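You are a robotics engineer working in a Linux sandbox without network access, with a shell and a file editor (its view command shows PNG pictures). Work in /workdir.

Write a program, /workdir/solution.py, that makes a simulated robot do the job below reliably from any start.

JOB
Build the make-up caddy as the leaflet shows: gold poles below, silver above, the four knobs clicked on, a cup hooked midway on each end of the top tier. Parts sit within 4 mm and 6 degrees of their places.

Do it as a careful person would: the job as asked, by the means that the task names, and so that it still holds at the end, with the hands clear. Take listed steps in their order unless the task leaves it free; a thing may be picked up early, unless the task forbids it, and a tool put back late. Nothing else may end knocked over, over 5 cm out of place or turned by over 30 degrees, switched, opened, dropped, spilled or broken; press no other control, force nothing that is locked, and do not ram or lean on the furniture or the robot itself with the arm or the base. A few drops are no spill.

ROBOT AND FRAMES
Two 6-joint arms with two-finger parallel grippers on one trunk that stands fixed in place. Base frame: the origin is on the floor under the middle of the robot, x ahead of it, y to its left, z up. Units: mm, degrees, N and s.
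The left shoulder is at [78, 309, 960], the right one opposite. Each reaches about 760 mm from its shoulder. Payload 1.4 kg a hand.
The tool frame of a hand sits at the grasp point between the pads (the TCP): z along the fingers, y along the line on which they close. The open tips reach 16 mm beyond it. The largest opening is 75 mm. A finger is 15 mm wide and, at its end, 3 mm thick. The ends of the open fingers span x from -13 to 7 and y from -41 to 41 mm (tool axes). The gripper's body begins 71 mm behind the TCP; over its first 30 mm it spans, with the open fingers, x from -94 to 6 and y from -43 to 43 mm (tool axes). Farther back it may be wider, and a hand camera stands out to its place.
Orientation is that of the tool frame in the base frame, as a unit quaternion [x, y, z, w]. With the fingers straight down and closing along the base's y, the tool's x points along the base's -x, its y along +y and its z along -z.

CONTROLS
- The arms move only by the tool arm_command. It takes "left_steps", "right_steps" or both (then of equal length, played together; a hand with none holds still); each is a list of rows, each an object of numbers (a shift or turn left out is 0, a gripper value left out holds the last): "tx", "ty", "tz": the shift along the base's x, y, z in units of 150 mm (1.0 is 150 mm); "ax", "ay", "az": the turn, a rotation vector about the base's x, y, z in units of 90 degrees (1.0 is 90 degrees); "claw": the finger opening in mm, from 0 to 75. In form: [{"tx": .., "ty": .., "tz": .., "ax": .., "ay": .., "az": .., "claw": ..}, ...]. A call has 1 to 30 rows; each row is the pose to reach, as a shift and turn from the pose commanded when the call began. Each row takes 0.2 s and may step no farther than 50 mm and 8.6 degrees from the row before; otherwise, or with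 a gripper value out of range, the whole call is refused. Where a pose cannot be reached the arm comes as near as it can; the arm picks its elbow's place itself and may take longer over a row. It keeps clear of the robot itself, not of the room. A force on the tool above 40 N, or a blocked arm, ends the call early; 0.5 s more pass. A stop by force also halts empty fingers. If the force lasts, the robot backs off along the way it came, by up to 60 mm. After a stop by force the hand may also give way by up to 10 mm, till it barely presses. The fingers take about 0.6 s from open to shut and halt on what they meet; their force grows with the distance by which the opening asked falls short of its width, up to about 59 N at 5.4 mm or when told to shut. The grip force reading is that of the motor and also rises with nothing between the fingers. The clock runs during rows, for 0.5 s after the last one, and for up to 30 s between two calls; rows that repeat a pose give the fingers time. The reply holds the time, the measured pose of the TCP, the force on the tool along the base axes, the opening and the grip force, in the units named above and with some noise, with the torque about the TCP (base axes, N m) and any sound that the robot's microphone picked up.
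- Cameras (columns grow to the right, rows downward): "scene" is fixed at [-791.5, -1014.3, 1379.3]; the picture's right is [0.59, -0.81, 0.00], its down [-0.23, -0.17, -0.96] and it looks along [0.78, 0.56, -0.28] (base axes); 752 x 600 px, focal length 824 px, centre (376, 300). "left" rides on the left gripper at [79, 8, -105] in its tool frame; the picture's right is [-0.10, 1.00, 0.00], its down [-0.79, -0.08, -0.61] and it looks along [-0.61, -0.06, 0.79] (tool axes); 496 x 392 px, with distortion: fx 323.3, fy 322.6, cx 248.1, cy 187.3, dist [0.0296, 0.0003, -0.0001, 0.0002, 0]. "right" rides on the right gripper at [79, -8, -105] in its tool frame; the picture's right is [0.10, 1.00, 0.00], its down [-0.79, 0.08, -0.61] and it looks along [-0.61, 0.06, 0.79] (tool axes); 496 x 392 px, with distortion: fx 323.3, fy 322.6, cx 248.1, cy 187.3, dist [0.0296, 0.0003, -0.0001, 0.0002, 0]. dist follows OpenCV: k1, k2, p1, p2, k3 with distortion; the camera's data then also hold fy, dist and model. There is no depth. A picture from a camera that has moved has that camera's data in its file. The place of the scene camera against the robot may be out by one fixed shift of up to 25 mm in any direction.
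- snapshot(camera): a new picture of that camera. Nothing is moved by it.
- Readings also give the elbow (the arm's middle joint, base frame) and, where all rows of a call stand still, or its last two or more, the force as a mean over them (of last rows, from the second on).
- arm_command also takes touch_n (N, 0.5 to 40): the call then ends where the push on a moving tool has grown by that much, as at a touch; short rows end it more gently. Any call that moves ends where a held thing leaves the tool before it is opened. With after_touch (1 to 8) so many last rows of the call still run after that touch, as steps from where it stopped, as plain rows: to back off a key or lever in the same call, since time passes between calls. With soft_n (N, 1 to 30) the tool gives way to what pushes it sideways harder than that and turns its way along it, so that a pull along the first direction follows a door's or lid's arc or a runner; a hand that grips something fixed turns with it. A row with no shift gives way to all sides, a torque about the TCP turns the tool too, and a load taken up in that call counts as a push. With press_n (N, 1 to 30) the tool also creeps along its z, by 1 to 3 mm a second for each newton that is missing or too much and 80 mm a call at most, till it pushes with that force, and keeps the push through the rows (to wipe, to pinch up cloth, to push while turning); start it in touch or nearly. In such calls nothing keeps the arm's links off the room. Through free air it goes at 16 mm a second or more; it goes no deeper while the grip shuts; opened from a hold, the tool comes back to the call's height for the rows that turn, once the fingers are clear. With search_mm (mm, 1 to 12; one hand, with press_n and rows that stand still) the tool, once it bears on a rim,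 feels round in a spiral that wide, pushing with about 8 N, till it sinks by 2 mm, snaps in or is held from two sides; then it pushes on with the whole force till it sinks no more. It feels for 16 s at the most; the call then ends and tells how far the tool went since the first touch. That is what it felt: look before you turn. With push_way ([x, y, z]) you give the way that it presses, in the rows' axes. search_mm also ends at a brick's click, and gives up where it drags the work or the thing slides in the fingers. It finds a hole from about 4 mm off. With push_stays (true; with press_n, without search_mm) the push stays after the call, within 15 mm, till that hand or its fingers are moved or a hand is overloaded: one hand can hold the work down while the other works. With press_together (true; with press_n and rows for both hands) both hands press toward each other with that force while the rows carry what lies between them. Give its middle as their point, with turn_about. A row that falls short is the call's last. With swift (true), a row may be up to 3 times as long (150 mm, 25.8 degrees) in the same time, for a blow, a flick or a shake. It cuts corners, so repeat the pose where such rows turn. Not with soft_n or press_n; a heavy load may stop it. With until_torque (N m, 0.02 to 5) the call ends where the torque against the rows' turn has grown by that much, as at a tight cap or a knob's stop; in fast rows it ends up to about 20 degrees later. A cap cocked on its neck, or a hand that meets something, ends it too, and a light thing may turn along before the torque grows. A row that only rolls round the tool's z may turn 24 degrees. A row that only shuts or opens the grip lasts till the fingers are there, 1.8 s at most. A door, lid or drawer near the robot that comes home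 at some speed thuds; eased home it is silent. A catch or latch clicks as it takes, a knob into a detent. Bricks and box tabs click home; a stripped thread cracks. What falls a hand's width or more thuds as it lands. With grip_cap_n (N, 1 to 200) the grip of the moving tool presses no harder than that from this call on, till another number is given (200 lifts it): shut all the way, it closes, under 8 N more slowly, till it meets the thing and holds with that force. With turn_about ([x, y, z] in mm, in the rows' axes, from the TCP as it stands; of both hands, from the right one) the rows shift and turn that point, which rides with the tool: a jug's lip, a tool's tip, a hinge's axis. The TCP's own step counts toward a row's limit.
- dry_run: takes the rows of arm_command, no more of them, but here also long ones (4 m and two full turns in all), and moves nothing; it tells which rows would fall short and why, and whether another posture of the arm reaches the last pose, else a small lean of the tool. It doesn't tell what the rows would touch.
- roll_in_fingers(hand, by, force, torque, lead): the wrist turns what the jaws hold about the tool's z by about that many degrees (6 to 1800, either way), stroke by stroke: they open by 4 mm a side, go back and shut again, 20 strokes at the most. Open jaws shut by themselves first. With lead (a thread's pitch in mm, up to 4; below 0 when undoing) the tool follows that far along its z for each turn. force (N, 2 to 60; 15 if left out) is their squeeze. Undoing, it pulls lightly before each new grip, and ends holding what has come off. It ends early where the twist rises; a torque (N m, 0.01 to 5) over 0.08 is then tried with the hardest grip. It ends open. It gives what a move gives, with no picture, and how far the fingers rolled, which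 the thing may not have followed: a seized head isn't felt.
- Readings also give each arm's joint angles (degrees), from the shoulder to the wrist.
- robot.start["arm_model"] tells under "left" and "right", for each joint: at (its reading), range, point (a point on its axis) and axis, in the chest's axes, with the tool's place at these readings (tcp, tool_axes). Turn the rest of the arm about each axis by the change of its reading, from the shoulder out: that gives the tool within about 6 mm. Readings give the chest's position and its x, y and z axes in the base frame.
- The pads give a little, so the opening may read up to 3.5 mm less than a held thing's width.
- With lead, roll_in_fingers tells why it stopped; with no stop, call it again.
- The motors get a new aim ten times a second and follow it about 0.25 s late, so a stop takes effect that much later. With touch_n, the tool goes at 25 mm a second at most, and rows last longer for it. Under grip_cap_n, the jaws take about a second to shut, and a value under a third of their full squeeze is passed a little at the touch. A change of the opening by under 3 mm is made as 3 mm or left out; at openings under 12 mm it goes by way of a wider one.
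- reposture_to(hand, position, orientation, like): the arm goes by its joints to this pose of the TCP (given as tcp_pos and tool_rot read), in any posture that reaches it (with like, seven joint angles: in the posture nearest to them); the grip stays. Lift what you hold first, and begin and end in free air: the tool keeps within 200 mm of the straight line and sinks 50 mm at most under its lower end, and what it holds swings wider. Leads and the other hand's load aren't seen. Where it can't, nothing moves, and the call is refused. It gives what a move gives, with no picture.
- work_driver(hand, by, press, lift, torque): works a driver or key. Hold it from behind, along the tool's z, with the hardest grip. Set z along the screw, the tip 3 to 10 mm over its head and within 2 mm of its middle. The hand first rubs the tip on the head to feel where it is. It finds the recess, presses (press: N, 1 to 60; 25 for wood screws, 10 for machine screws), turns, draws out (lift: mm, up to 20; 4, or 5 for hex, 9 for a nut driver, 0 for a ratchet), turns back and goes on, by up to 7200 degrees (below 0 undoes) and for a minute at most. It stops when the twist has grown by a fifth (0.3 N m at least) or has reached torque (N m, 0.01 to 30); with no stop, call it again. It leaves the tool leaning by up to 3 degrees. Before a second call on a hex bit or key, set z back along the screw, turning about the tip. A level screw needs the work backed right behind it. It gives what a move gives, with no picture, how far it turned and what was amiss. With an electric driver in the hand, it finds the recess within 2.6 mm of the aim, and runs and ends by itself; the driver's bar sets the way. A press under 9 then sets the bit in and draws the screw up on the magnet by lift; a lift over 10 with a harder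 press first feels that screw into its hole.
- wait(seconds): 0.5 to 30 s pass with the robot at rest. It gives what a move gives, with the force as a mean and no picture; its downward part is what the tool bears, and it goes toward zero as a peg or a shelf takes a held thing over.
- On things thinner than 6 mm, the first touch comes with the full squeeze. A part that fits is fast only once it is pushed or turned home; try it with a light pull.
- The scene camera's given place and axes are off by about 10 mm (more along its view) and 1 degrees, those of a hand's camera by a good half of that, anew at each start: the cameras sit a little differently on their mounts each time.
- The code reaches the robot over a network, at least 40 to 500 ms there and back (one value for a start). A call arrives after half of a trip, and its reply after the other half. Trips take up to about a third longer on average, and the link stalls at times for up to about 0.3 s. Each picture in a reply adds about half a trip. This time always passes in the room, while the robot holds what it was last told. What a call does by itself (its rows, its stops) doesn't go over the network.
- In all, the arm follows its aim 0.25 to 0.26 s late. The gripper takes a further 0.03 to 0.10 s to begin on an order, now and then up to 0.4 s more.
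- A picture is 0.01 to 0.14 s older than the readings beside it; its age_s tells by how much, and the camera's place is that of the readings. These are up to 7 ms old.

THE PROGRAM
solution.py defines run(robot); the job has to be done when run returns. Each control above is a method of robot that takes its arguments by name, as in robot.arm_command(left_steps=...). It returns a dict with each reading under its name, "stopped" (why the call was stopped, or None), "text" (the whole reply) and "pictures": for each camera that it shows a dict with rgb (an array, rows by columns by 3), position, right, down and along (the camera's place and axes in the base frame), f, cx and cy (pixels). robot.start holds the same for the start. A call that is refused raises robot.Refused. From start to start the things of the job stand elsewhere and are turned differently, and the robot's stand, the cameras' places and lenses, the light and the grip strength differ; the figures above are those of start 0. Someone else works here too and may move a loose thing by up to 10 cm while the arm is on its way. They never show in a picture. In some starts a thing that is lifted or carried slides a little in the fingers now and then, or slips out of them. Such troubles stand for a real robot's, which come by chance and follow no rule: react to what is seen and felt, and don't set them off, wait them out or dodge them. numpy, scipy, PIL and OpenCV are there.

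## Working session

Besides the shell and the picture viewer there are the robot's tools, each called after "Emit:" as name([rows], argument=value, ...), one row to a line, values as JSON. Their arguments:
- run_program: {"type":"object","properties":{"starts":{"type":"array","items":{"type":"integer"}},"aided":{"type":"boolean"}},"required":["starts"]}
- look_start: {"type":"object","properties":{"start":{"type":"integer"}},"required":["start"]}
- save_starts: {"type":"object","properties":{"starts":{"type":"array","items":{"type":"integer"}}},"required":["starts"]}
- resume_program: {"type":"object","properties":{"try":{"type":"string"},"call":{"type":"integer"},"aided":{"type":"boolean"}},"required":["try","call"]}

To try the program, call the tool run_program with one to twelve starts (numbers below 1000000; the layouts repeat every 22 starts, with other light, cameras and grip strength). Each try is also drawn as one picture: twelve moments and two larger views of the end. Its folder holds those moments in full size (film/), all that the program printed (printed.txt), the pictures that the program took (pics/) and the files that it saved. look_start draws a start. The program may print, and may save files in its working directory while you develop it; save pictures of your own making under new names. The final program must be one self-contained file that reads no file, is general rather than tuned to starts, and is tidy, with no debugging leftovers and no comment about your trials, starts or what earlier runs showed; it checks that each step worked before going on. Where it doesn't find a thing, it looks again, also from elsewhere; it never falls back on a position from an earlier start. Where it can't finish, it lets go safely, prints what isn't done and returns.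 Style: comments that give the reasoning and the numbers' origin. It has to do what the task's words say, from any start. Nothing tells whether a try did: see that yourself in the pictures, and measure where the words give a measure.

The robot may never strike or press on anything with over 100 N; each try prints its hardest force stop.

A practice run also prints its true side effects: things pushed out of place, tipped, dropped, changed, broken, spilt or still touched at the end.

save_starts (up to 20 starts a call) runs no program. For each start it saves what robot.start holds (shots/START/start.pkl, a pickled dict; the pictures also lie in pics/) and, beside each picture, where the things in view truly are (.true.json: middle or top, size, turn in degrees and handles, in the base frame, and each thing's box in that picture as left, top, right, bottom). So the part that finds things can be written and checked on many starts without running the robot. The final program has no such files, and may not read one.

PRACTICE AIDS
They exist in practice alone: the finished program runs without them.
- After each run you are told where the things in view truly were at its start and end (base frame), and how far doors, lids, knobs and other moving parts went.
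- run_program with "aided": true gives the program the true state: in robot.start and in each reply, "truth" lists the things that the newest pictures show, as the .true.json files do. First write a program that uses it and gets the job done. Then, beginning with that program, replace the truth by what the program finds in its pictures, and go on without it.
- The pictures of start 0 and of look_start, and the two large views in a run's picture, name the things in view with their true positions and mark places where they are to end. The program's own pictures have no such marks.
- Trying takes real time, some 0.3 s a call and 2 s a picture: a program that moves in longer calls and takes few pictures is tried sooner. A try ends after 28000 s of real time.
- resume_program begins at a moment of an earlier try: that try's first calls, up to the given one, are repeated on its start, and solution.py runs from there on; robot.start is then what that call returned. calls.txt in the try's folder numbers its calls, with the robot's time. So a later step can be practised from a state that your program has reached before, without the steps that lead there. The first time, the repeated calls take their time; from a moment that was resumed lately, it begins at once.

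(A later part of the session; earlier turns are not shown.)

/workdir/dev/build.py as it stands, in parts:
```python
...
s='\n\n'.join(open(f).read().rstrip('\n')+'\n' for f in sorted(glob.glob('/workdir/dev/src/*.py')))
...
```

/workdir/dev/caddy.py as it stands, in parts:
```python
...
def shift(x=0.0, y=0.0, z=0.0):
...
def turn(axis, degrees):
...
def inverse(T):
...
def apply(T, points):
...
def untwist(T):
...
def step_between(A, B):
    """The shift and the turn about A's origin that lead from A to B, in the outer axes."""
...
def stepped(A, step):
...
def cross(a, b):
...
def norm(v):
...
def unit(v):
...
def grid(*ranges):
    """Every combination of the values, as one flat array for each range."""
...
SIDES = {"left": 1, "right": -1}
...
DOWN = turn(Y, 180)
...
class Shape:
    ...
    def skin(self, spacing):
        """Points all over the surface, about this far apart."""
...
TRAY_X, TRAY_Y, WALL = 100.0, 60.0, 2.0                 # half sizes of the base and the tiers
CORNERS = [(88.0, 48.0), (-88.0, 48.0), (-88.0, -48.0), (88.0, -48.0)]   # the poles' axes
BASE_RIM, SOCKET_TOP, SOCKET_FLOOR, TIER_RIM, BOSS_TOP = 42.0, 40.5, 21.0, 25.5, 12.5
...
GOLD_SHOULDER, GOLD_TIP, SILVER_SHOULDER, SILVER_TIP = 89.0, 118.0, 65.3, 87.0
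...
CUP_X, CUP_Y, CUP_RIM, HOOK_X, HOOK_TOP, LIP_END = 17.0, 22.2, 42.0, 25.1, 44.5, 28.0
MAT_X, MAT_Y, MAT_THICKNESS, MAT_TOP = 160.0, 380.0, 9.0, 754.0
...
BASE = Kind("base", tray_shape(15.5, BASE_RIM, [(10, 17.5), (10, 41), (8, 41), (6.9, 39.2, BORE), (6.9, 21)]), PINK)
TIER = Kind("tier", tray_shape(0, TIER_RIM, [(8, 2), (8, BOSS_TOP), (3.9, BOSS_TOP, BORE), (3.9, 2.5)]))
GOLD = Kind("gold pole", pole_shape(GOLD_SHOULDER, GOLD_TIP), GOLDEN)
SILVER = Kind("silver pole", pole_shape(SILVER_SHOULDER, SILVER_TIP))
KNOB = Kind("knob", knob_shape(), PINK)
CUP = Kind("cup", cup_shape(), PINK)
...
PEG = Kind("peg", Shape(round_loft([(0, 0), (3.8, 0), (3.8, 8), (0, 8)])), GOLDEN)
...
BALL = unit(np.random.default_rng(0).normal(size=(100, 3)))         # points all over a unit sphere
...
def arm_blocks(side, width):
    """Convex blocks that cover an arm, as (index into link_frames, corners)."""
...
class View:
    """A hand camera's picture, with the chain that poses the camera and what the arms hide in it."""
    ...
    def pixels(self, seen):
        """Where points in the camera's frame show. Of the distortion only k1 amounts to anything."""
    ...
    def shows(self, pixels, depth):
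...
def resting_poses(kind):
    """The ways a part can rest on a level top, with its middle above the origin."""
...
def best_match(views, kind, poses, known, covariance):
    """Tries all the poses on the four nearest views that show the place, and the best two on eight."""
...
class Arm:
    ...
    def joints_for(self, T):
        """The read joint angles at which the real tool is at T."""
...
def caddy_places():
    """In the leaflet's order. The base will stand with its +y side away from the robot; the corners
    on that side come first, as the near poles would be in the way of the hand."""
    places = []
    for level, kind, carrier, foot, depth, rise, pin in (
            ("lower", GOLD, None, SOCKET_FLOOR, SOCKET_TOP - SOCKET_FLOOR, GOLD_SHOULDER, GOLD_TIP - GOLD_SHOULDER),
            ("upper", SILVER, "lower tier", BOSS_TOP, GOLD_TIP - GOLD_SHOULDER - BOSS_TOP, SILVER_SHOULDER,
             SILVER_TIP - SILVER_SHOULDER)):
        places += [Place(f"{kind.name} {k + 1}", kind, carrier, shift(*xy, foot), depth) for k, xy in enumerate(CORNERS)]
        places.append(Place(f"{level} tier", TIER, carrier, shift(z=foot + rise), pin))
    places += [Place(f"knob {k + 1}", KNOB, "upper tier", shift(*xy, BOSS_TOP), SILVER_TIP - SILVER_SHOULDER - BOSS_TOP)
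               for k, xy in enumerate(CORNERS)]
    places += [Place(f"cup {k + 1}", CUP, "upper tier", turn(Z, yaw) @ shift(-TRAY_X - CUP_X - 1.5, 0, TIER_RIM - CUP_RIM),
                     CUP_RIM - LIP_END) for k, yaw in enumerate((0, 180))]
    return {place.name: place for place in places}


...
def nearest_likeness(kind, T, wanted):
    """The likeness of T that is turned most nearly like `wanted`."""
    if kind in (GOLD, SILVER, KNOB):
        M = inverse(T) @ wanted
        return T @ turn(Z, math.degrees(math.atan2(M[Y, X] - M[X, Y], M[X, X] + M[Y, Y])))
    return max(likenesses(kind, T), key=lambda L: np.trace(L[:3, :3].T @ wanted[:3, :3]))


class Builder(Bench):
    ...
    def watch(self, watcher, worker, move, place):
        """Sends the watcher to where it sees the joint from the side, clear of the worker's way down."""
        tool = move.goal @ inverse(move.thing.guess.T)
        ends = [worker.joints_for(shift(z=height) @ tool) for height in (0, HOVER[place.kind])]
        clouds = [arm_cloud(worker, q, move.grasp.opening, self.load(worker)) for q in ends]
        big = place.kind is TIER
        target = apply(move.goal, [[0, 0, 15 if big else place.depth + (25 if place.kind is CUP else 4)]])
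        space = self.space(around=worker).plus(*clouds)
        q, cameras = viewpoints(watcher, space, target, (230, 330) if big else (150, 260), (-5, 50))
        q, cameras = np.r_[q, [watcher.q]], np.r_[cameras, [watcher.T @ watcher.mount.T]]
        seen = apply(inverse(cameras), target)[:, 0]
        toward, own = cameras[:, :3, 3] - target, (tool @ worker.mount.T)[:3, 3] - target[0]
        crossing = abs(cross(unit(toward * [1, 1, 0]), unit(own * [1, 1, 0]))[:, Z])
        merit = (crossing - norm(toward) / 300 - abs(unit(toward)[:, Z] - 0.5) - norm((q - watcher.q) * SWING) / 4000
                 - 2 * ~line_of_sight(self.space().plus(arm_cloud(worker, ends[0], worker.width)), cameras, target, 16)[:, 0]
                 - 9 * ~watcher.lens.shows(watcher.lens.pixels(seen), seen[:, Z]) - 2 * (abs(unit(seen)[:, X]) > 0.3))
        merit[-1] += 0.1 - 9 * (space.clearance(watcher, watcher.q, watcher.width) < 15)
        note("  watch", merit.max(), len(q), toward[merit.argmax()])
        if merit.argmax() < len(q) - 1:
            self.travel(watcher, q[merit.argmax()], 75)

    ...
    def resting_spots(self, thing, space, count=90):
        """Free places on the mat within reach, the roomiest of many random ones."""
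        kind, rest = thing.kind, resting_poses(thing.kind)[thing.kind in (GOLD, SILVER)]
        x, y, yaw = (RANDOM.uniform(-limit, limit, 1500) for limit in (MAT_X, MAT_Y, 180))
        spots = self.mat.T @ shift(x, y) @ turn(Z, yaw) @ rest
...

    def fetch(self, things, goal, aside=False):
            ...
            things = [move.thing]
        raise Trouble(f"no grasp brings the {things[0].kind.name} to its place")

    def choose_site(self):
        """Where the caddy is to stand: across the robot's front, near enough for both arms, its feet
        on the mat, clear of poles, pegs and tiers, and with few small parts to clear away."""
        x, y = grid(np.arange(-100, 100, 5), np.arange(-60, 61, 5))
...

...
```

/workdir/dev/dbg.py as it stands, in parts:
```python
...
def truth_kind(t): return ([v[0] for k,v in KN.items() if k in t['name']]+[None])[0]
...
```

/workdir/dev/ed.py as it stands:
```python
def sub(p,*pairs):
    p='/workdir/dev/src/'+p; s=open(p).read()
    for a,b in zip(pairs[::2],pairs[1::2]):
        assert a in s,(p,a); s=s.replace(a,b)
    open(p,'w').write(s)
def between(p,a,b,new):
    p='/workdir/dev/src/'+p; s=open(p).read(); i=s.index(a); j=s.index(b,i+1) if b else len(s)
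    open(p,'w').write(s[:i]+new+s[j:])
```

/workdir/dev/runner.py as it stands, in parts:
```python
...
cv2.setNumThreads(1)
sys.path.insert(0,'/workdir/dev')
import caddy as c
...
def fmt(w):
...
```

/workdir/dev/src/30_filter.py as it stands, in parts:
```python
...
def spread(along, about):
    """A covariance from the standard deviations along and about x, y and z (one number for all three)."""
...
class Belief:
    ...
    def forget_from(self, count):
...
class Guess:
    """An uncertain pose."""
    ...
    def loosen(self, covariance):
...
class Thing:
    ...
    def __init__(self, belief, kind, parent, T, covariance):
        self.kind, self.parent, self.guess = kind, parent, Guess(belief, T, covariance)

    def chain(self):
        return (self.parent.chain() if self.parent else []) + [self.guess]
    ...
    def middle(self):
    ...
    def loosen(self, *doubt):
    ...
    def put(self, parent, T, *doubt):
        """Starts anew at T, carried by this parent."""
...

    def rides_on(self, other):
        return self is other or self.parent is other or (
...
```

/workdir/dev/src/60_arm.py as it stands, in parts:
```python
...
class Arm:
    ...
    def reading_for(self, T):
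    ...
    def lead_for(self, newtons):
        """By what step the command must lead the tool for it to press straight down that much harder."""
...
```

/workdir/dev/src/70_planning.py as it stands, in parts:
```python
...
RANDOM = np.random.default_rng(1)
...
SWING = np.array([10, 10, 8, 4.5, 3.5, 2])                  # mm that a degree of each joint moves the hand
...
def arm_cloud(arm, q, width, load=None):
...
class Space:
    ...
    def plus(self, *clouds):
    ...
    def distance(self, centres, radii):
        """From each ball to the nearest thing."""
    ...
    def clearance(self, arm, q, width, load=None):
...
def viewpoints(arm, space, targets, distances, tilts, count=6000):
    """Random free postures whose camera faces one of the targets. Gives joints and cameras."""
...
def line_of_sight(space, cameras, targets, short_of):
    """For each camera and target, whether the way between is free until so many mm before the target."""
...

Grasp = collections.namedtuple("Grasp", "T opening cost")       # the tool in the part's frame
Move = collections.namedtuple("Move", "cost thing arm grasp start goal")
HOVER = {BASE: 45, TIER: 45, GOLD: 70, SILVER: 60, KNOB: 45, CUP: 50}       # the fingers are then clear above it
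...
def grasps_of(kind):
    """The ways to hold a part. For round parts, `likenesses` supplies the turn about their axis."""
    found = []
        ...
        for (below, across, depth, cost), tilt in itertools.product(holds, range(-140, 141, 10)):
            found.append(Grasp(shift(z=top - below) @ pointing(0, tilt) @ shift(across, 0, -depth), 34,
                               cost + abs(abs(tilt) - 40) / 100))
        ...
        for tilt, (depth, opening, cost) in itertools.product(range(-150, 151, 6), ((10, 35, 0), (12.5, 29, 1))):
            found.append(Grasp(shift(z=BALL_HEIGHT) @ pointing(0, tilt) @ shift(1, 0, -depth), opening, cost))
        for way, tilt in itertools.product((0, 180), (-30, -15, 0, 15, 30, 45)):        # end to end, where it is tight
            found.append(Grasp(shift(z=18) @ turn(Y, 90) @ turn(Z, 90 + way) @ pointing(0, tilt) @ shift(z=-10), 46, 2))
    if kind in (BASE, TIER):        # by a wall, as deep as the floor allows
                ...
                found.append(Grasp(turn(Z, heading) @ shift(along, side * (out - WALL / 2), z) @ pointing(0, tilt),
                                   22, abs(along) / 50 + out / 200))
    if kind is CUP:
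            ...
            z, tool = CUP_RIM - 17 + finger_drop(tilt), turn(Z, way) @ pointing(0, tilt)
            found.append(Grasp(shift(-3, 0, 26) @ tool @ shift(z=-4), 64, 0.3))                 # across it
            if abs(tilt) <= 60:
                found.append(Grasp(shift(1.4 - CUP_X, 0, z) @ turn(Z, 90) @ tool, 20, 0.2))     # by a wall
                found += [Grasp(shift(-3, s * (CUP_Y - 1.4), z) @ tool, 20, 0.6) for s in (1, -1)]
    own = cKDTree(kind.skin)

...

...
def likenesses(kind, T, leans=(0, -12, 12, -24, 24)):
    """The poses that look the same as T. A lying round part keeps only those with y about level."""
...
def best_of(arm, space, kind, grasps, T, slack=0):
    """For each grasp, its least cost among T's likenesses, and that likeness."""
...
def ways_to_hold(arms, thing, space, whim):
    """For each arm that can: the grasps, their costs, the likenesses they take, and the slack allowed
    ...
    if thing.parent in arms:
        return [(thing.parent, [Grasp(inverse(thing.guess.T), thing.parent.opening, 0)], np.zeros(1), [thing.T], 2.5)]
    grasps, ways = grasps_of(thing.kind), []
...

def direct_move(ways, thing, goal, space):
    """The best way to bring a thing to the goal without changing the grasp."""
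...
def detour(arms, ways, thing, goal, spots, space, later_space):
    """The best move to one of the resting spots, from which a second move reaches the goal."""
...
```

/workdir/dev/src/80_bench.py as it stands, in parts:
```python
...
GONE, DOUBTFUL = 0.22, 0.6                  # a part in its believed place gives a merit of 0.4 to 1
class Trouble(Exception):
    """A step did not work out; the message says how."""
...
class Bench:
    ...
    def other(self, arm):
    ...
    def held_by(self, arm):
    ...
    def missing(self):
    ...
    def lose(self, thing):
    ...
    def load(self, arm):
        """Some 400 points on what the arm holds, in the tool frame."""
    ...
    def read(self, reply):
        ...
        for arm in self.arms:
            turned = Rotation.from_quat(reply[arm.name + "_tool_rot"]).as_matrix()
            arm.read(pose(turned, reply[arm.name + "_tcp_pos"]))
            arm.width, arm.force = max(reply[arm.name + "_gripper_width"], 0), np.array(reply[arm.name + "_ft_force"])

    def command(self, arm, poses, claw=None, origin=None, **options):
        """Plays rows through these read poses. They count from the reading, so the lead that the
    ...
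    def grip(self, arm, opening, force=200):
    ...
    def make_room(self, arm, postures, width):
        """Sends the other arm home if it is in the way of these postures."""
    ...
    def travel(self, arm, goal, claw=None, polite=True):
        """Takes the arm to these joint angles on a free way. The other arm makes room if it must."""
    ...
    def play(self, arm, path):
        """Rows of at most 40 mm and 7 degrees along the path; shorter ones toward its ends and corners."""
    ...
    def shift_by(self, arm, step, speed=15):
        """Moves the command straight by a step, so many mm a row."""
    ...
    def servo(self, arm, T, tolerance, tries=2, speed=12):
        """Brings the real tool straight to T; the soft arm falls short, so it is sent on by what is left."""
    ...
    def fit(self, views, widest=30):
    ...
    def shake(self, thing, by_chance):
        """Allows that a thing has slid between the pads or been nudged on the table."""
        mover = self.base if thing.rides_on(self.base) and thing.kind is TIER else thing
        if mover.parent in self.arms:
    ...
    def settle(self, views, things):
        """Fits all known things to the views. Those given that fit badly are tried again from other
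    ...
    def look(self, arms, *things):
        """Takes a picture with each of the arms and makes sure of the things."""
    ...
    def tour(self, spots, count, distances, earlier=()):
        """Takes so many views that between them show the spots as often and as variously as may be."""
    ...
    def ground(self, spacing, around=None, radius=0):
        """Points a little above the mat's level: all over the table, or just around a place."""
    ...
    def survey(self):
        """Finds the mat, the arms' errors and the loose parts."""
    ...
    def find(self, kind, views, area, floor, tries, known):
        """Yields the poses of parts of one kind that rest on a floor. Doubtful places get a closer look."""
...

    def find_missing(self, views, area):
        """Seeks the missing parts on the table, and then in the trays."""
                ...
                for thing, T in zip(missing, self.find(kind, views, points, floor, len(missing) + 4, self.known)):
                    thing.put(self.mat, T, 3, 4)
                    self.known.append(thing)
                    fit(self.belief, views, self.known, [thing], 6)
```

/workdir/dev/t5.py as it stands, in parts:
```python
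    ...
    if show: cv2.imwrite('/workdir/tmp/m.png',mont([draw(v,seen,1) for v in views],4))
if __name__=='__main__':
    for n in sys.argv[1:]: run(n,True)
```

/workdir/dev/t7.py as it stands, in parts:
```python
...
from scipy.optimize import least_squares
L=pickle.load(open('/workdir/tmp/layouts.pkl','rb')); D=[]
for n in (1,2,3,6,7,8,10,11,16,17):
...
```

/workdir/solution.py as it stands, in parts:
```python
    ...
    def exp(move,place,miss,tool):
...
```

```bash
cd /workdir/dev; cat > src/90_job.py <<'E'
# -------------------------------------------------------------------------------------- the job

# A place in the caddy: the leaflet's step, the part's kind, which place carries it, its pose on that
# carrier, and how far it slides from first touch to home.
Place = collections.namedtuple("Place", "name step kind carrier T depth")
TRIES = 6               # for each place
CUP_PLAY = 4.0          # the hook's slot is 6 mm wide, the tier's wall 2


def caddy_places():
    """In the leaflet's order. The base will stand with its +y side away from the robot; the corners
    on that side come first, as the near poles would be in the way of the hand."""
    def corners(step, kind, carrier, z, depth):
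        return [Place(f"{kind.name} {k + 1}", step, kind, carrier, shift(*xy, z), depth) for k, xy in enumerate(CORNERS)]

    gold_pin, silver_pin = GOLD_TIP - GOLD_SHOULDER, SILVER_TIP - SILVER_SHOULDER
    cup = shift(-TRAY_X - CUP_X, 0, TIER_RIM - CUP_RIM)     # against the wall, where it hangs upright
    places = [Place("base", 1, BASE, None, np.eye(4), 0),
              *corners(2, GOLD, "base", SOCKET_FLOOR, SOCKET_TOP - SOCKET_FLOOR),
              Place("lower tier", 3, TIER, "base", shift(z=SOCKET_FLOOR + GOLD_SHOULDER), gold_pin),
              *corners(4, SILVER, "lower tier", BOSS_TOP, gold_pin - BOSS_TOP),
              Place("upper tier", 5, TIER, "lower tier", shift(z=BOSS_TOP + SILVER_SHOULDER), silver_pin),
              *corners(6, KNOB, "upper tier", BOSS_TOP, silver_pin - BOSS_TOP),
              *(Place(f"cup {k + 1}", 6, CUP, "upper tier", turn(Z, 180 * k) @ cup, CUP_RIM - LIP_END) for k in (0, 1))]
    return {place.name: place for place in places}


PLACES = caddy_places()


def pose_in_caddy(place):
    return place.T if place.carrier is None else pose_in_caddy(PLACES[place.carrier]) @ place.T


def nearest_likeness(kind, T, wanted):
    """The likeness of T that is turned most nearly like `wanted`."""
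    if kind in (GOLD, SILVER, KNOB):
        M = inverse(T) @ wanted
        return T @ turn(Z, math.degrees(math.atan2(M[Y, X] - M[X, Y], M[X, X] + M[Y, Y])))
    return max(likenesses(kind, T), key=lambda L: np.trace(L[:3, :3].T @ wanted[:3, :3]))


def miss(thing, goal):
    """The step from the goal to where the thing is."""
    return step_between(goal, nearest_likeness(thing.kind, thing.T, goal))


class Builder(Bench):
    def __init__(self, robot):
        super().__init__(robot)
        self.filled = {}                        # place name -> the part in it
        self.failures = collections.Counter()   # by place name
        self.site, self.whim = None, 0.0
        self.picked_at = {}                     # part -> the pose from which it was last taken

    def loose(self, *kinds):
        return [part for part in self.parts if part in self.known and part not in self.filled.values()
                and (part.kind in kinds or not kinds)]

    def goal(self, place):
        return self.site if place.carrier is None else self.filled[place.carrier].T @ place.T

    def caddy_cloud(self):
        """Points on the finished caddy."""
        site = self.base.T if self.filled else self.site
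        return np.concatenate([apply(site @ pose_in_caddy(place), place.kind.skin) for place in PLACES.values()])[::2]

    def sits(self, thing, place):
        """The task allows 4 mm and 6 degrees."""
        off = miss(thing, self.goal(place))
        return norm(thing.middle - apply(self.goal(place), thing.kind.shape.middle)) < 3.5 and norm(off[3:]) < 5.5

    # ---------------------------------------------------------------------------------- handling

    def approach(self, arm, tool, height, opening):
        """Takes the hand to a height above a pose of the tool; from there it will go straight down and up."""
        self.make_room(arm, [arm.joints_for(tool)], opening)
        self.travel(arm, arm.joints_for(shift(z=height) @ tool), None if self.held_by(arm) else opening)
        arm.opening, arm.way_up = opening, tool[Z, 3] + height

    def rise(self, arm):
        self.servo(arm, shift(z=arm.way_up - arm.T[Z, 3]) @ arm.T, 4)
        arm.way_up = None

    def allow_slide(self, thing, mm):
        thing.loosen((mm, 0.3 * mm, mm), (0.4 * mm, 1.3 * mm, 0.4 * mm), thing.parent.T)

    def allow_nudge(self):
        self.base.loosen((1, 1, 0.1), (0.1, 0.1, 0.7))

    def pick(self, move):
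        arm, thing, grasp = move.arm, move.thing, move.grasp
        if thing.parent is arm:
            return

        def start():
            return nearest_likeness(thing.kind, thing.T, move.start)

        self.approach(arm, start() @ grasp.T, HOVER[thing.kind], grasp.opening)
        thing.loosen((1.5, 1.5, 0.2), (0.3, 0.3, 1.5))
        for height, tolerance in ((22, 2), (0, 0.9)):
            self.look([arm], thing)
            note("  pick", thing.kind.name, miss(thing, move.start))
            if norm(miss(thing, move.start)[:3]) > 8:
                raise Trouble(f"the {thing.kind.name} has moved")
            self.servo(arm, shift(z=height) @ start() @ grasp.T, tolerance, 2 if height else 3, 10)
        note("  at", step_between(arm.T, start() @ grasp.T), arm.force)
        self.suspect = thing.middle
        if norm(step_between(arm.T, start() @ grasp.T)[:3]) > 5:
            raise Trouble(f"the hand does not get down to the {thing.kind.name}")
        self.grip(arm, 0, 20 if grasp.width > 40 else 200)         # gently across the thin cup
        note("  width", arm.width, grasp.width)
        if not max(0.8, grasp.width - 4) < arm.width < grasp.width + 3:
            raise Trouble(f"the grip missed the {thing.kind.name}")
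        self.suspect, self.picked_at[thing] = None, thing.T
        held = inverse(arm.T) @ start()
        held[Y, 3] -= (held @ grasp.T)[Y, 3]                        # the jaws have centred it
        thing.put(arm, arm.T @ held, (1.5, 0.5, 1.5), (1.5, 3, 1.5), arm.T @ shift(z=8))
        self.rise(arm)
        self.look([arm], thing)
        note("  held", untwist(thing.guess.T @ grasp.T), arm.width)

    def release(self, arm, parent, T, *doubt):
        self.held_by(arm).put(parent, T, *doubt)
        self.grip(arm, arm.opening)
        self.rise(arm)

    def set_down(self, move):
        arm, thing = move.arm, move.thing

        def tool(height):
            return shift(z=height) @ move.goal @ inverse(thing.guess.T)

        self.approach(arm, tool(0), HOVER[thing.kind], move.grasp.opening)
        for height, speed in ((8, 12), (-1, 5)):
            self.allow_slide(thing, 1)
            self.look([arm], thing)
            self.servo(arm, tool(height), 1.5, 2, speed)
        note("  down", miss(thing, move.goal), arm.force)
        self.release(arm, self.mat, move.goal, (3, 3, 0.3), (0.5, 0.5, 8))
        self.look([arm], thing)
        note("  rests", miss(thing, move.goal))

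    def watch(self, watcher, worker, move, place):
        """Sends the watcher to where it sees the joint from the side, clear of the worker's way down."""
        tool = move.goal @ inverse(move.thing.guess.T)
        ends = [worker.joints_for(shift(z=height) @ tool) for height in (0, HOVER[place.kind])]
        clouds = [arm_cloud(worker, q, move.grasp.opening, self.load(worker)) for q in ends]
        big = place.kind is TIER
        target = apply(move.goal, [[0, 0, 15 if big else place.depth + (25 if place.kind is CUP else 4)]])
        space = self.space(around=worker).plus(*clouds)
        q, cameras = viewpoints(watcher, space, target, (230, 330) if big else (150, 320), (-5, 50))
        q, cameras = np.r_[q, [watcher.q]], np.r_[cameras, [watcher.T @ watcher.mount.T]]
        seen = apply(inverse(cameras), target)[:, 0]
        toward, own = cameras[:, :3, 3] - target, (tool @ worker.mount.T)[:3, 3] - target[0]
        crossing = abs(cross(unit(toward * [1, 1, 0]), unit(own * [1, 1, 0]))[:, Z])
        free = line_of_sight(self.space().plus(arm_cloud(worker, ends[0], worker.width)), cameras, target, 16)[:, 0]
        shown = watcher.lens.shows(watcher.lens.pixels(seen), seen[:, Z]) & (abs(unit(seen)[:, X]) < 0.3)
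        merit = (crossing - norm(toward) / 300 - abs(unit(toward)[:, Z] - 0.5) - norm((q - watcher.q) * SWING) / 4000
                 + 2 * free + 3 * shown + RANDOM.uniform(0, self.whim / 3, len(q)))
        merit[-1] += 0.1 - 9 * (space.clearance(watcher, watcher.q, watcher.width) < 15)       # staying put
        note("  watch", merit.max() - 5, len(q), toward[merit.argmax()])
        if merit.argmax() < len(q) - 1:
            self.travel(watcher, q[merit.argmax()], 75)

    def push_home(self, arm, place, tool, height):
        """Lowers the held part till it bears, and presses a knob on till it snaps. Gives whether that
        worked. Under load the soft wrist would drag the light caddy sideways, so each step also steers
        back onto the line, and in the end the command goes back the way it came."""
        sent, idle = arm.reading, arm.force[Z]

        def push(ahead):
            nonlocal sent
            step = ahead + step_between(arm.reading, arm.reading_for(tool(height())))
            sent = stepped(sent, step)
            self.shift_by(arm, step, 3)
            note("  push", miss(self.held_by(arm), self.goal(place)), arm.force, arm.reading[Z, 3] - sent[Z, 3], self.heard)

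        # Friction alone accounts for about 3 N in the force reading and 4 mm of lag.
        self.heard = ""
        while arm.force[Z] - idle < 4.5 and arm.reading[Z, 3] - sent[Z, 3] < 8 and height() > -6:
            push(np.array([0, 0, -5, 0, 0, 0]))
        home, bearing = -6 < height() < 3.5, height() + FLEX * (arm.force[Z] - idle)
        if home and place.kind is KNOB:
            for newtons in [5] + [3] * 10:              # it takes about 14 N; the task names 30 at the most
                if not self.snapped() and arm.force[Z] < 30:
                    push(arm.lead_for(newtons))
            home, bearing = self.snapped(), bearing - 1.5
        back = step_between(sent, arm.reading_for(tool(bearing)))
        count = math.ceil(max(norm(back[:3]) / 8, norm(back[3:]) / 3))
        self.command(arm, [stepped(sent, back * (k + 1) / count) for k in range(count)], origin=sent)
        note("  eased", miss(self.held_by(arm), self.goal(place)), arm.force, home, self.heard)
        return home

    def snapped(self):
        return max(self.heard.rfind("snap"), self.heard.rfind("click")) > self.heard.rfind("pop")

    def insert(self, move, place):
        arm, thing, carrier = move.arm, move.thing, self.filled[place.carrier]
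        both, aside = [arm, self.other(arm)], np.zeros(2)

        def goal():
            return nearest_likeness(place.kind, self.goal(place), move.goal)

        def height():
            return miss(thing, goal())[Z]

        def tool(z):
            # A cup comes down with the wall in the middle of its slot, and only then goes up against it.
            out = CUP_PLAY / 2 * (place.kind is CUP and z > 7)
            return shift(*aside * (z > place.depth - 4), z) @ goal() @ shift(-out) @ inverse(thing.guess.T)

        self.watch(both[1], arm, move, place)
        self.allow_nudge()
        self.look(both[1:], carrier)
        self.approach(arm, tool(0), max(HOVER[thing.kind], place.depth + 18), move.grasp.opening)
        for attempt in range(4):
            self.allow_slide(thing, 1.5 + attempt)
            self.look(both, thing, carrier)
            note("  hover", untwist(thing.guess.T @ move.grasp.T))
            for gap in (12, 3, 3, 3):
                self.servo(arm, tool(place.depth + gap), 0.8 if gap < 5 else 2, speed=10)
                self.allow_slide(thing, 0.4)
                believed = miss(thing, goal())
                self.look(both, thing, carrier)
                note("  gap", gap, miss(thing, goal()), miss(thing, goal()) - believed)
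                if gap < 5 and norm(miss(thing, goal()) - believed) < 1:
                    break
            self.servo(arm, tool(place.depth + 3), 0.8)
            if self.push_home(arm, place, tool, height):
                break
            self.servo(arm, shift(z=place.depth + 14 - height()) @ arm.T, 3, speed=6)
            self.allow_nudge()
            aside = 1.2 * attempt * unit(RANDOM.normal(size=2))     # in case the pictures mislead
        else:
            raise Trouble(f"the {thing.kind.name} does not go home")
        self.release(arm, carrier, goal(), 1.5, 2.5)
        self.allow_nudge()
        if place.kind is KNOB and self.snapped():       # pulling at it now would lift the tier
            self.seat(thing, place)
        self.look(both, thing)
        note("  seated", miss(thing, goal()), self.heard)
        if not thing.seated:
            if place.kind is KNOB or not self.sits(thing, place):
                raise Trouble(f"the {thing.kind.name} does not sit right")
            self.seat(thing, place)

    def seat(self, thing, place):
        """The fits hold a part more exactly than a picture can tell; only a cup has play."""
        carrier = self.filled[place.carrier]
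        thing.put(carrier, *((thing.T, 1, 1.5) if place.kind is CUP else (self.goal(place), 0.4, 0.4)))
        thing.seated, self.filled[place.name] = True, thing

    # ---------------------------------------------------------------------------------- planning

    def resting_spots(self, thing, space, count=90):
        """Free places on the mat within reach, the roomiest of many random ones."""
        kind, rest = thing.kind, resting_poses(thing.kind)[thing.kind in (GOLD, SILVER)]
        x, y, yaw = (RANDOM.uniform(-limit, limit, 1500) for limit in (MAT_X, MAT_Y, 180))
        spots = self.mat.T @ shift(x, y) @ turn(Z, yaw) @ rest
        spots = spots[spots[:, X, 3] < 620]
        points = apply(spots, kind.skin[::len(kind.skin) // 60])
        on_mat = (abs(apply(inverse(self.mat.T), points)[..., :2]) < [MAT_X - 3, MAT_Y - 3]).all((1, 2))
        room = space.distance(points[on_mat], 15.0).min(1) + 15
        return spots[on_mat][np.argsort(-room, kind="stable")[:min(count, (room > 10).sum())]]

    def stopover(self, thing, goal):
        """The best move that puts a thing down somewhere, to be taken anew."""
        space = self.space(without=thing)
        later = space if thing is self.base else space.plus(self.caddy_cloud())
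        spots = self.resting_spots(thing, later)
        if not len(spots):
            return Move(np.inf, thing, None, None, None, None)
        return detour(self.arms, ways_to_hold(self.arms, thing, space, self.whim), thing, goal, spots, space,
                      later if thing.kind is KNOB else space)

    def put_aside(self, move):
        note(" detour", move.cost, move.arm and move.arm.name, move.arm and move.goal[:3, 3])
        if move.cost == np.inf:
            raise Trouble(f"no grasp brings the {move.thing.kind.name} to its place")
        self.pick(move)
        self.set_down(move)

    def fetch(self, things, goal):
        """Picks up the handiest of the things in a grasp that reaches the goal, if need be after stopovers."""
        things = [thing for thing in things if thing.parent in self.arms] or things
        for _ in range(4):
            moves = []
            for thing in things:
                space = self.space(without=thing)
                moves.append(direct_move(ways_to_hold(self.arms, thing, space, self.whim), thing, goal, space))
            move = min(moves, key=lambda m: (m.cost, norm(m.thing.middle - goal[:3, 3])))
            note(" direct", [m.cost for m in moves], move.arm.name)
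            stop = self.stopover(move.thing, goal) if move.cost > 6 else move      # 6: within mm of a limit
            if move.cost < stop.cost + 1:
                self.pick(move)
                return move
            self.put_aside(stop)
            things = [move.thing]
        raise Trouble(f"no grasp brings the {things[0].kind.name} to its place")

    def choose_site(self):
        """Where the caddy is to stand: across the robot's front, near enough for both arms, its feet
        on the mat, clear of poles, pegs and tiers, and with few small parts to clear away."""
        x, y = grid(np.arange(-100, 100, 5), np.arange(-60, 61, 5))
        sites = self.mat.T @ shift(x, y) @ turn(Z, -90)
        costs = abs(sites[:, X, 3] - 430) / 40 + abs(sites[:, Y, 3]) / 40
        feet = np.array([[x, y, 4] for x, y in CORNERS])
        for thing in self.known[1:]:
            points = apply(inverse(sites), apply(thing.T, thing.kind.skin[::len(thing.kind.skin) // 40 + 1]))
            if thing.kind is PEG:
                costs += 20 * (norm(points[:, :, None] - feet).min((1, 2)) < 14)
            elif thing is not self.base and thing.parent not in self.arms:
                gap = norm(np.maximum(abs(points[..., :2]) - [TRAY_X, TRAY_Y], 0)).min(1)
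                costs += 0.4 * (gap < 40) if thing.kind in (KNOB, CUP) else 20 * (gap < 8) + np.exp(-gap / 15)
        self.site = sites[costs.argmin()]
        note("site", self.site[:3, 3], costs.min())

    def clear_site(self):
        """Takes away what lies on the site, and what the caddy would put out of reach."""
        caddy = self.caddy_cloud()
        for thing in sorted(self.loose(CUP, KNOB), key=lambda thing: thing.parent not in self.arms):
            space = self.space(without=thing).plus(caddy)
            under = cKDTree(apply(self.site, BASE.skin)[:, :2]).query(thing.middle[:2])[0] < 15 + thing.kind.shape.radius
            cost = min(best_of(arm, space, thing.kind, grasps_of(thing.kind), thing.T)[0].min() for arm in self.arms)
            note("prepare", thing.kind.name, thing.middle, under, cost)
            if under or cost > 3 or thing.parent in self.arms:
                goals = [self.site @ pose_in_caddy(place) for place in PLACES.values() if place.kind is thing.kind]
                move = self.stopover(thing, min(goals, key=lambda T: norm(T[:3, 3] - thing.middle)))
                if under or move.cost < np.inf:
                    self.put_aside(move)

    def fill(self, place):
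        note("==", place.name)
        if not self.loose(place.kind):
            self.search(None)
        if not self.loose(place.kind):
            raise Trouble(f"no {place.kind.name} is to be found")
        if place.kind is not BASE:
            return self.insert(self.fetch(self.loose(place.kind), self.goal(place)), place)
        if self.base.parent not in self.arms:
            self.choose_site()
            self.clear_site()
        self.set_down(self.fetch([self.base], self.site))
        off = miss(self.base, self.site)
        if norm(off[:3]) > 12 or norm(off[3:5]) > 2:
            raise Trouble("the base does not stand right")
        self.base.put(self.mat, nearest_likeness(BASE, self.base.T, self.site), (1, 1, 0.3), (0.2, 0.2, 0.5))
        self.filled[place.name] = self.base

    # -------------------------------------------------------------------------- checks and rescue

    def refind_caddy(self, views, area):
        """A caddy that has been shifted is found again by its topmost tray."""
        tray = [thing for thing in self.filled.values() if thing.kind in (BASE, TIER)][-1]
        if self.settle(views, [tray])[tray] < DOUBTFUL - 0.15:
            rest = [thing for thing in self.known if not thing.rides_on(self.base)]
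            for T in itertools.islice(self.find(tray.kind, views, area, tray.T[Z, 3], 2, rest), 1):
                x, y, _, _, _, yaw = step_between(tray.T, nearest_likeness(tray.kind, T, tray.T))
                self.base.put(self.mat, stepped(self.base.T, np.array([x, y, 0, 0, 0, yaw])), (3, 3, 0.5), (0.3, 0.3, 2))
                if len(self.filled) == 1:
                    self.filled.clear()

    def review(self, views, things):
        """Makes sure of the things. What is gone becomes missing, and what sits badly becomes loose again."""
        top = max((PLACES[name].step for name in self.filled), default=0)
        for thing in things:
            thing.loosen(*((1, 1.5) if thing.seated else (0.5, 0.5)))
        places = {thing: PLACES[name] for name, thing in self.filled.items()}
        for thing, merit in self.settle(views, things).items():
            place = places.get(thing)
            note("  review", thing.kind.name, merit, place and miss(thing, self.goal(place)))
            if place and place.step == top and (merit < GONE or place.kind is CUP and not self.sits(thing, place)):
                thing.seated, place = False, None
                del self.filled[places[thing].name]
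            if merit < GONE and not place:
                self.lose(thing)

    def search(self, around):
        """Looks round a place where something was amiss, and all over the table if parts are still missing."""
        count, area = len(self.belief.guesses), self.ground(20, around, 170)
        things = [thing for thing in self.parts if thing in self.known and thing.parent not in self.arms
                  and (around is None or norm((thing.middle - around)[:2]) < 130 + thing.kind.shape.radius)]
        spots = np.concatenate([self.ground(35, around, 170)] + [thing.middle + 15 * BALL[:2] for thing in things])
        views = self.tour(spots, 12 if around is None else 6, (260, 420))
        if self.filled and self.base in things:
            self.refind_caddy(views, area)
        self.review(views, things)
        for thing in self.missing():        # it may have dropped back where it came from, or into a place
            poses = [self.goal(place) for place in PLACES.values() if place.kind is thing.kind
                     and place.carrier in self.filled and place.name not in self.filled]
            for T in poses + [self.picked_at.get(thing, thing.T)]:
                merit, T = best_match(views, thing.kind, [T], self.known, spread(3, 4))
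                if merit > 0.5 and thing not in self.known:
                    self.found(thing, T, views)
        self.find_missing(views, area)
        self.belief.forget_from(count)
        self.suspect = None
        if self.missing() and around is not None:
            self.search(None)

    def recover(self):
        """After trouble: the hands come up, and what is in doubt is looked at."""
        for arm in self.arms:
            if arm.way_up is not None:
                if not self.held_by(arm):
                    self.grip(arm, arm.opening)
                self.rise(arm)
        if self.suspect is not None:
            self.search(self.suspect)

    def inspect(self):
        """Looks at the caddy from all round."""
        count, things = len(self.belief.guesses), list(self.filled.values())
        spots = np.concatenate([thing.middle + 10 * BALL[:2] for thing in things if thing.kind not in (BASE, TIER)])
        self.allow_nudge()
        self.review(self.tour(spots, 4, (230, 330)), things)
        self.belief.forget_from(count)

    def next_place(self):
        """The first open place of the leaflet's current step that has not been given up."""
        places = [place for place in PLACES.values() if place.name not in self.filled]
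        return next((place for place in places if place.step == places[0].step and self.failures[place.name] < TRIES), None)

    def attempt(self, name, action):
        self.whim = 0.02 + 0.4 * self.failures[name]
        try:
            self.recover()
            action()
        except (Trouble, self.robot.Refused) as trouble:
            print(f"{name}: {trouble}")
            note("TROUBLE", name, trouble)
            self.failures[name] += 1

    def build(self):
        self.survey()
        for _ in range(3):
            while place := self.next_place():
                self.attempt(place.name, lambda: self.next_place() is place and self.fill(place))
            if len(self.filled) > 1:
                self.attempt("inspection", self.inspect)
            if not self.next_place():
                break

    def finish(self):
        """Puts down what a hand still holds and takes the hands clear."""
        for arm in self.arms:
            for _ in range(2):
                if thing := self.held_by(arm):
                    self.attempt("letting go", lambda: self.put_aside(self.stopover(thing, thing.T)))
        self.suspect = None
        for arm in self.arms:
            self.attempt("leaving", lambda: self.travel(arm, self.homes[arm]))


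def run(robot):
    builder = Builder(robot)
    try:
        builder.build()
    except (Trouble, robot.Refused) as trouble:
        print(trouble)
    builder.finish()
    undone = [name for name in PLACES if name not in builder.filled]
    print("Not done: " + ", ".join(undone) if undone else "The caddy is built.")
E
python3 - <<'E'
import sys; sys.path.insert(0,'/workdir/dev')
from ed import *
sub('30_filter.py','''        self.kind, self.parent, self.guess = kind, parent, Guess(belief, T, covariance)
''','''        self.kind, self.parent, self.guess = kind, parent, Guess(belief, T, covariance)
        self.seated = False         # whether it is home in its parent, so that they move as one
''','''    def rides_on(self, other):''','''    def root(self):
        return self.parent.root() if self.seated else self

    def rides_on(self, other):''')
sub('80_bench.py','mover = self.base if thing.rides_on(self.base) and thing.kind is TIER else thing','mover = thing.root()',
'''                    thing.put(self.mat, T, 3, 4)
                    self.known.append(thing)
                    fit(self.belief, views, self.known, [thing], 6)
''','''                    self.found(thing, T, views)
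''','''    def find_missing(''','''    def found(self, thing, T, views):
        thing.put(self.mat, T, 3, 4)
        self.known.append(thing)
        fit(self.belief, views, self.known, [thing], 6)

    def find_missing(''')
sub('70_planning.py','"T opening cost")       # the tool in the part\'s frame','"T width opening cost")     # T: the tool in the part\'s frame',
'shift(across, 0, -depth), 34,','shift(across, 0, -depth), 14, 34,',
'shift(1, 0, -depth), opening, cost)','shift(1, 0, -depth), 21, opening, cost)',
'shift(z=-10), 46, 2)','shift(z=-10), 36, 46, 2)','                                   22, abs(along)','                                   WALL, 22, abs(along)',
'shift(z=-4), 64, 0.3)','shift(z=-4), 2 * CUP_Y, 64, 0.3)','@ tool, 20, 0.2)','@ tool, WALL, 20, 0.2)','@ tool, 20, 0.6)','@ tool, WALL, 20, 0.6)',
'Grasp(inverse(thing.guess.T), thing.parent.opening, 0)','Grasp(inverse(thing.guess.T), thing.parent.width, thing.parent.opening, 0)')
E
python3 build.py
cat > fake.py <<'E'
"""kinematic stand-in for planning tests: no pictures, things stay as believed"""
from runner import *
from caddy import *
import caddy
class Fake:
    Refused=ValueError
    def __init__(s):
        s.T={h:shift(270,440*d,985)@DOWN for h,d in SIDES.items()}; s.w={h:75 for h in SIDES}; s.t=0; s.n=0; s.start=s.reply(); s.gw=0
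    def reply(s):
        r=dict(stopped=None,text='',time_s=s.t)
        for h,T in s.T.items(): r.update({h+'_tcp_pos':T[:3,3],h+'_tool_rot':Rotation.from_matrix(T[:3,:3]).as_quat(),h+'_gripper_width':s.w[h],h+'_ft_force':[0,0,0]})
        return r
    def arm_command(s,left_steps=None,right_steps=None,**k):
        for h,rows in (('left',left_steps),('right',right_steps)):
            if rows:
                assert len(rows)<=30
                T0=P0=s.T[h]
                for r in rows:
                    T=stepped(T0,np.array([r[a] for a in('tx','ty','tz','ax','ay','az')])*[150,150,150,90,90,90]); d=step_between(P0,T); P0=T
                    assert norm(d[:3])<=50 and norm(d[3:])<=8.6,d
                    s.w[h]=r.get('claw',s.w[h]) or s.gw
                s.T[h]=T; s.t+=.9+.2*len(rows); s.n+=1
        return s.reply()
LAY=pickle.load(open('/workdir/tmp/layouts.pkl','rb'))
def truth_pose(t):
    k={'base':BASE,'tier':TIER,'gold':GOLD,'silver':SILVER,'cup':CUP,'knob':KNOB}[truth_kind(t)]; x,y,z=t['centre']
    floor=754 if z-{BASE:21,TIER:13,CUP:22,KNOB:10}.get(k,0)>749 else 745
    if k is KNOB: return k,shift(x,y,floor)@turn(Z,t['yaw']-90)@resting_poses(k)[0]
    if k is CUP: return k,shift(x,y,floor)@turn(Z,t['yaw']+90)@resting_poses(k)[-1 if t['tilt']>60 else 0]
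    return k,shift(x,y,754)@turn(Z,t['yaw'])
def builder(n,mod=None):
    F=Fake(); b=Builder(F); L=LAY[int(n)]; b.floor=745; rng=np.random.default_rng(int(n))
    g=np.array([t['centre'][:2] for t in L if 'gold' in t['name']]); s=np.array([t['centre'][:2] for t in L if 'silver' in t['name']])
    m=[t for t in L if 'board' in t['name']]
    if m: yaw=(m[0]['yaw']+180)%180-90; b.mat.guess.T=shift(*m[0]['centre'][:2],754)@turn(Z,yaw)@shift(-5)
    else: d=g.mean(0)-s.mean(0); b.mat.guess.T=shift(*(g.mean(0)+s.mean(0))/2,754)@turn(Z,np.degrees(np.arctan2(-d[0],d[1])))@shift(115)
    for t in L:
        if truth_kind(t) in('base','tier','cup','knob'):
            k,T=truth_pose(t); p=next(p for p in b.missing() if p.kind is k); p.put(b.mat,T,0,0); b.known.append(p)
    for p in b.missing():
        sp=b.resting_spots(p,b.space()); p.put(b.mat,sp[rng.integers(len(sp))],0,0); b.known.append(p)
    for a in b.arms: a.lens=View(dict(rgb=np.zeros((392,496,3),np.float32),f=323.3,fy=322.6,cx=248.1,cy=187.3,dist=[.03]),np.float32(1),[a.mount],[x for l,x in arm_blocks(a.side,75) if l==6])
    b.look=lambda *a:None; b.survey=b.inspect=lambda:None
    def search(a): b.suspect=None
    b.search=search
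    def push(arm,place,tool,height): b.servo(arm,tool(0),0); b.heard='snap'; return True
    b.push_home=push
    def pick(m,p=b.pick): F.gw=m.grasp.width; p(m)
    b.pick=pick
    return b,F
if __name__=='__main__':
  v='-v' in sys.argv
  for n in [a for a in sys.argv[1:] if a!='-v']:
    b,F=builder(n); print('#',n,b.mat.T[:2,3].round(),end=' '); t0=time.process_time(); rec=[]
    def note(*w):
        rec.append(w)
        if v and w[0].strip() in('site','prepare','direct','detour','==','watch'): print(*map(fmt,w),end='\n' if w[0] in('site','  watch') else ' ')
    caddy.note=note
    b.build(); b.finish()
    print('site',b.site[:2,3].round(),'filled',len(b.filled),'fail',dict(b.failures),'detours',sum(w[0]==' detour' for w in rec),'worst direct',fmt(sorted([min(w[1]) for w in rec if w[0]==' direct' and min(w[1])<99])[-3:]),'watch',fmt(sorted(w[1] for w in rec if w[0]=='  watch')[:3]),'time %.0f cpu %.0f'%(F.t,time.process_time()-t0),flush=True)
E
(python3 fake.py 0 1 2 3 4 5 6 7 8 9 > /tmp/f1.log 2>&1 &) ; timeout 550 python3 fake.py 10 11 12 13 14 15 16 17 18 19 2>&1 | tail -40; cat /tmp/f1.log
```

```text
# 10 [ 476. -111.] site [ 429. -160.] filled 17 fail {} detours 4 worst direct (0.85 1.18 2.77) watch (-6.68 -4.97 -4.51) time 566 cpu 41
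# 11 [ 579. -120.] upper tier: no free way for the right arm
upper tier: no free way for the right arm
upper tier: no free way for the right arm
upper tier: no free way for the right arm
upper tier: no free way for the right arm
upper tier: no free way for the right arm
letting go: no free way for the right arm
letting go: no free way for the right arm
leaving: no free way for the right arm
site [480. -62.] filled 10 fail {'upper tier': 6, 'letting go': 2, 'leaving': 1} detours 9 worst direct (0.09 0.85 1.01) watch (-4.51 -4.41 -0.29) time 302 cpu 99
Traceback (most recent call last):
  File "/workdir/dev/fake.py", line 54, in <module>
    b,F=builder(n); print('#',n,b.mat.T[:2,3].round(),end=' '); t0=time.process_time(); rec=[]
        ~~~~~~~^^^
  File "/workdir/dev/fake.py", line 41, in builder
    sp=b.resting_spots(p,b.space()); p.put(b.mat,sp[rng.integers(len(sp))],0,0); b.known.append(p)
                                                    ~~~~~~~~~~~~^^^^^^^^^
  File "numpy/random/_generator.pyx", line 677, in numpy.random._generator.Generator.integers
  File "numpy/random/_bounded_integers.pyx", line 1334, in numpy.random._bounded_integers._rand_int64
ValueError: high <= 0
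# 0 [536. -38.] site [437.  -0.] filled 17 fail {} detours 6 worst direct (2.13 2.23 3.03) watch (-4.16 -1.98 -0.64) time 621 cpu 27
# 1 [453. -80.] site [425. -19.] filled 17 fail {} detours 2 worst direct (0.54 2.02 3.21) watch (-0.24 -0.21 -0.17) time 529 cpu 21
# 2 [405.  -4.] cup 2: no grasp brings the cup to its place
cup 2: no grasp brings the cup to its place
cup 2: no grasp brings the cup to its place
cup 2: no grasp brings the cup to its place
cup 2: no grasp brings the cup to its place
cup 2: no grasp brings the cup to its place
site [305.  -2.] filled 16 fail {'cup 2': 6} detours 10 worst direct (0.72 1.05 1.59) watch (-4.70 -1.01 -0.47) time 542 cpu 30
# 3 [505.  57.] site [427.   3.] filled 17 fail {} detours 4 worst direct (0.75 1.25 1.27) watch (-0.22 -0.22 -0.19) time 567 cpu 20
# 4 [545. -59.] knob 3: no grasp brings the knob to its place
knob 3: no grasp brings the knob to its place
knob 3: no grasp brings the knob to its place
knob 3: no grasp brings the knob to its place
knob 3: no grasp brings the knob to its place
knob 3: no grasp brings the knob to its place
knob 4: no grasp brings the knob to its place
knob 4: no grasp brings the knob to its place
knob 4: no grasp brings the knob to its place
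knob 4: no grasp brings the knob to its place
knob 4: no grasp brings the knob to its place
knob 4: no grasp brings the knob to its place
cup 1: no grasp brings the cup to its place
cup 1: no grasp brings the cup to its place
cup 1: no grasp brings the cup to its place
cup 1: no grasp brings the cup to its place
cup 1: no grasp brings the cup to its place
cup 1: no grasp brings the cup to its place
cup 2: no grasp brings the cup to its place
cup 2: no grasp brings the cup to its place
cup 2: no grasp brings the cup to its place
cup 2: no grasp brings the cup to its place
cup 2: no grasp brings the cup to its place
cup 2: no grasp brings the cup to its place
site [443.  -8.] filled 13 fail {'knob 3': 6, 'knob 4': 6, 'cup 1': 6, 'cup 2': 6} detours 30 worst direct (1.25 1.61 2.14) watch (-0.69 -0.17 -0.16) time 488 cpu 29
```

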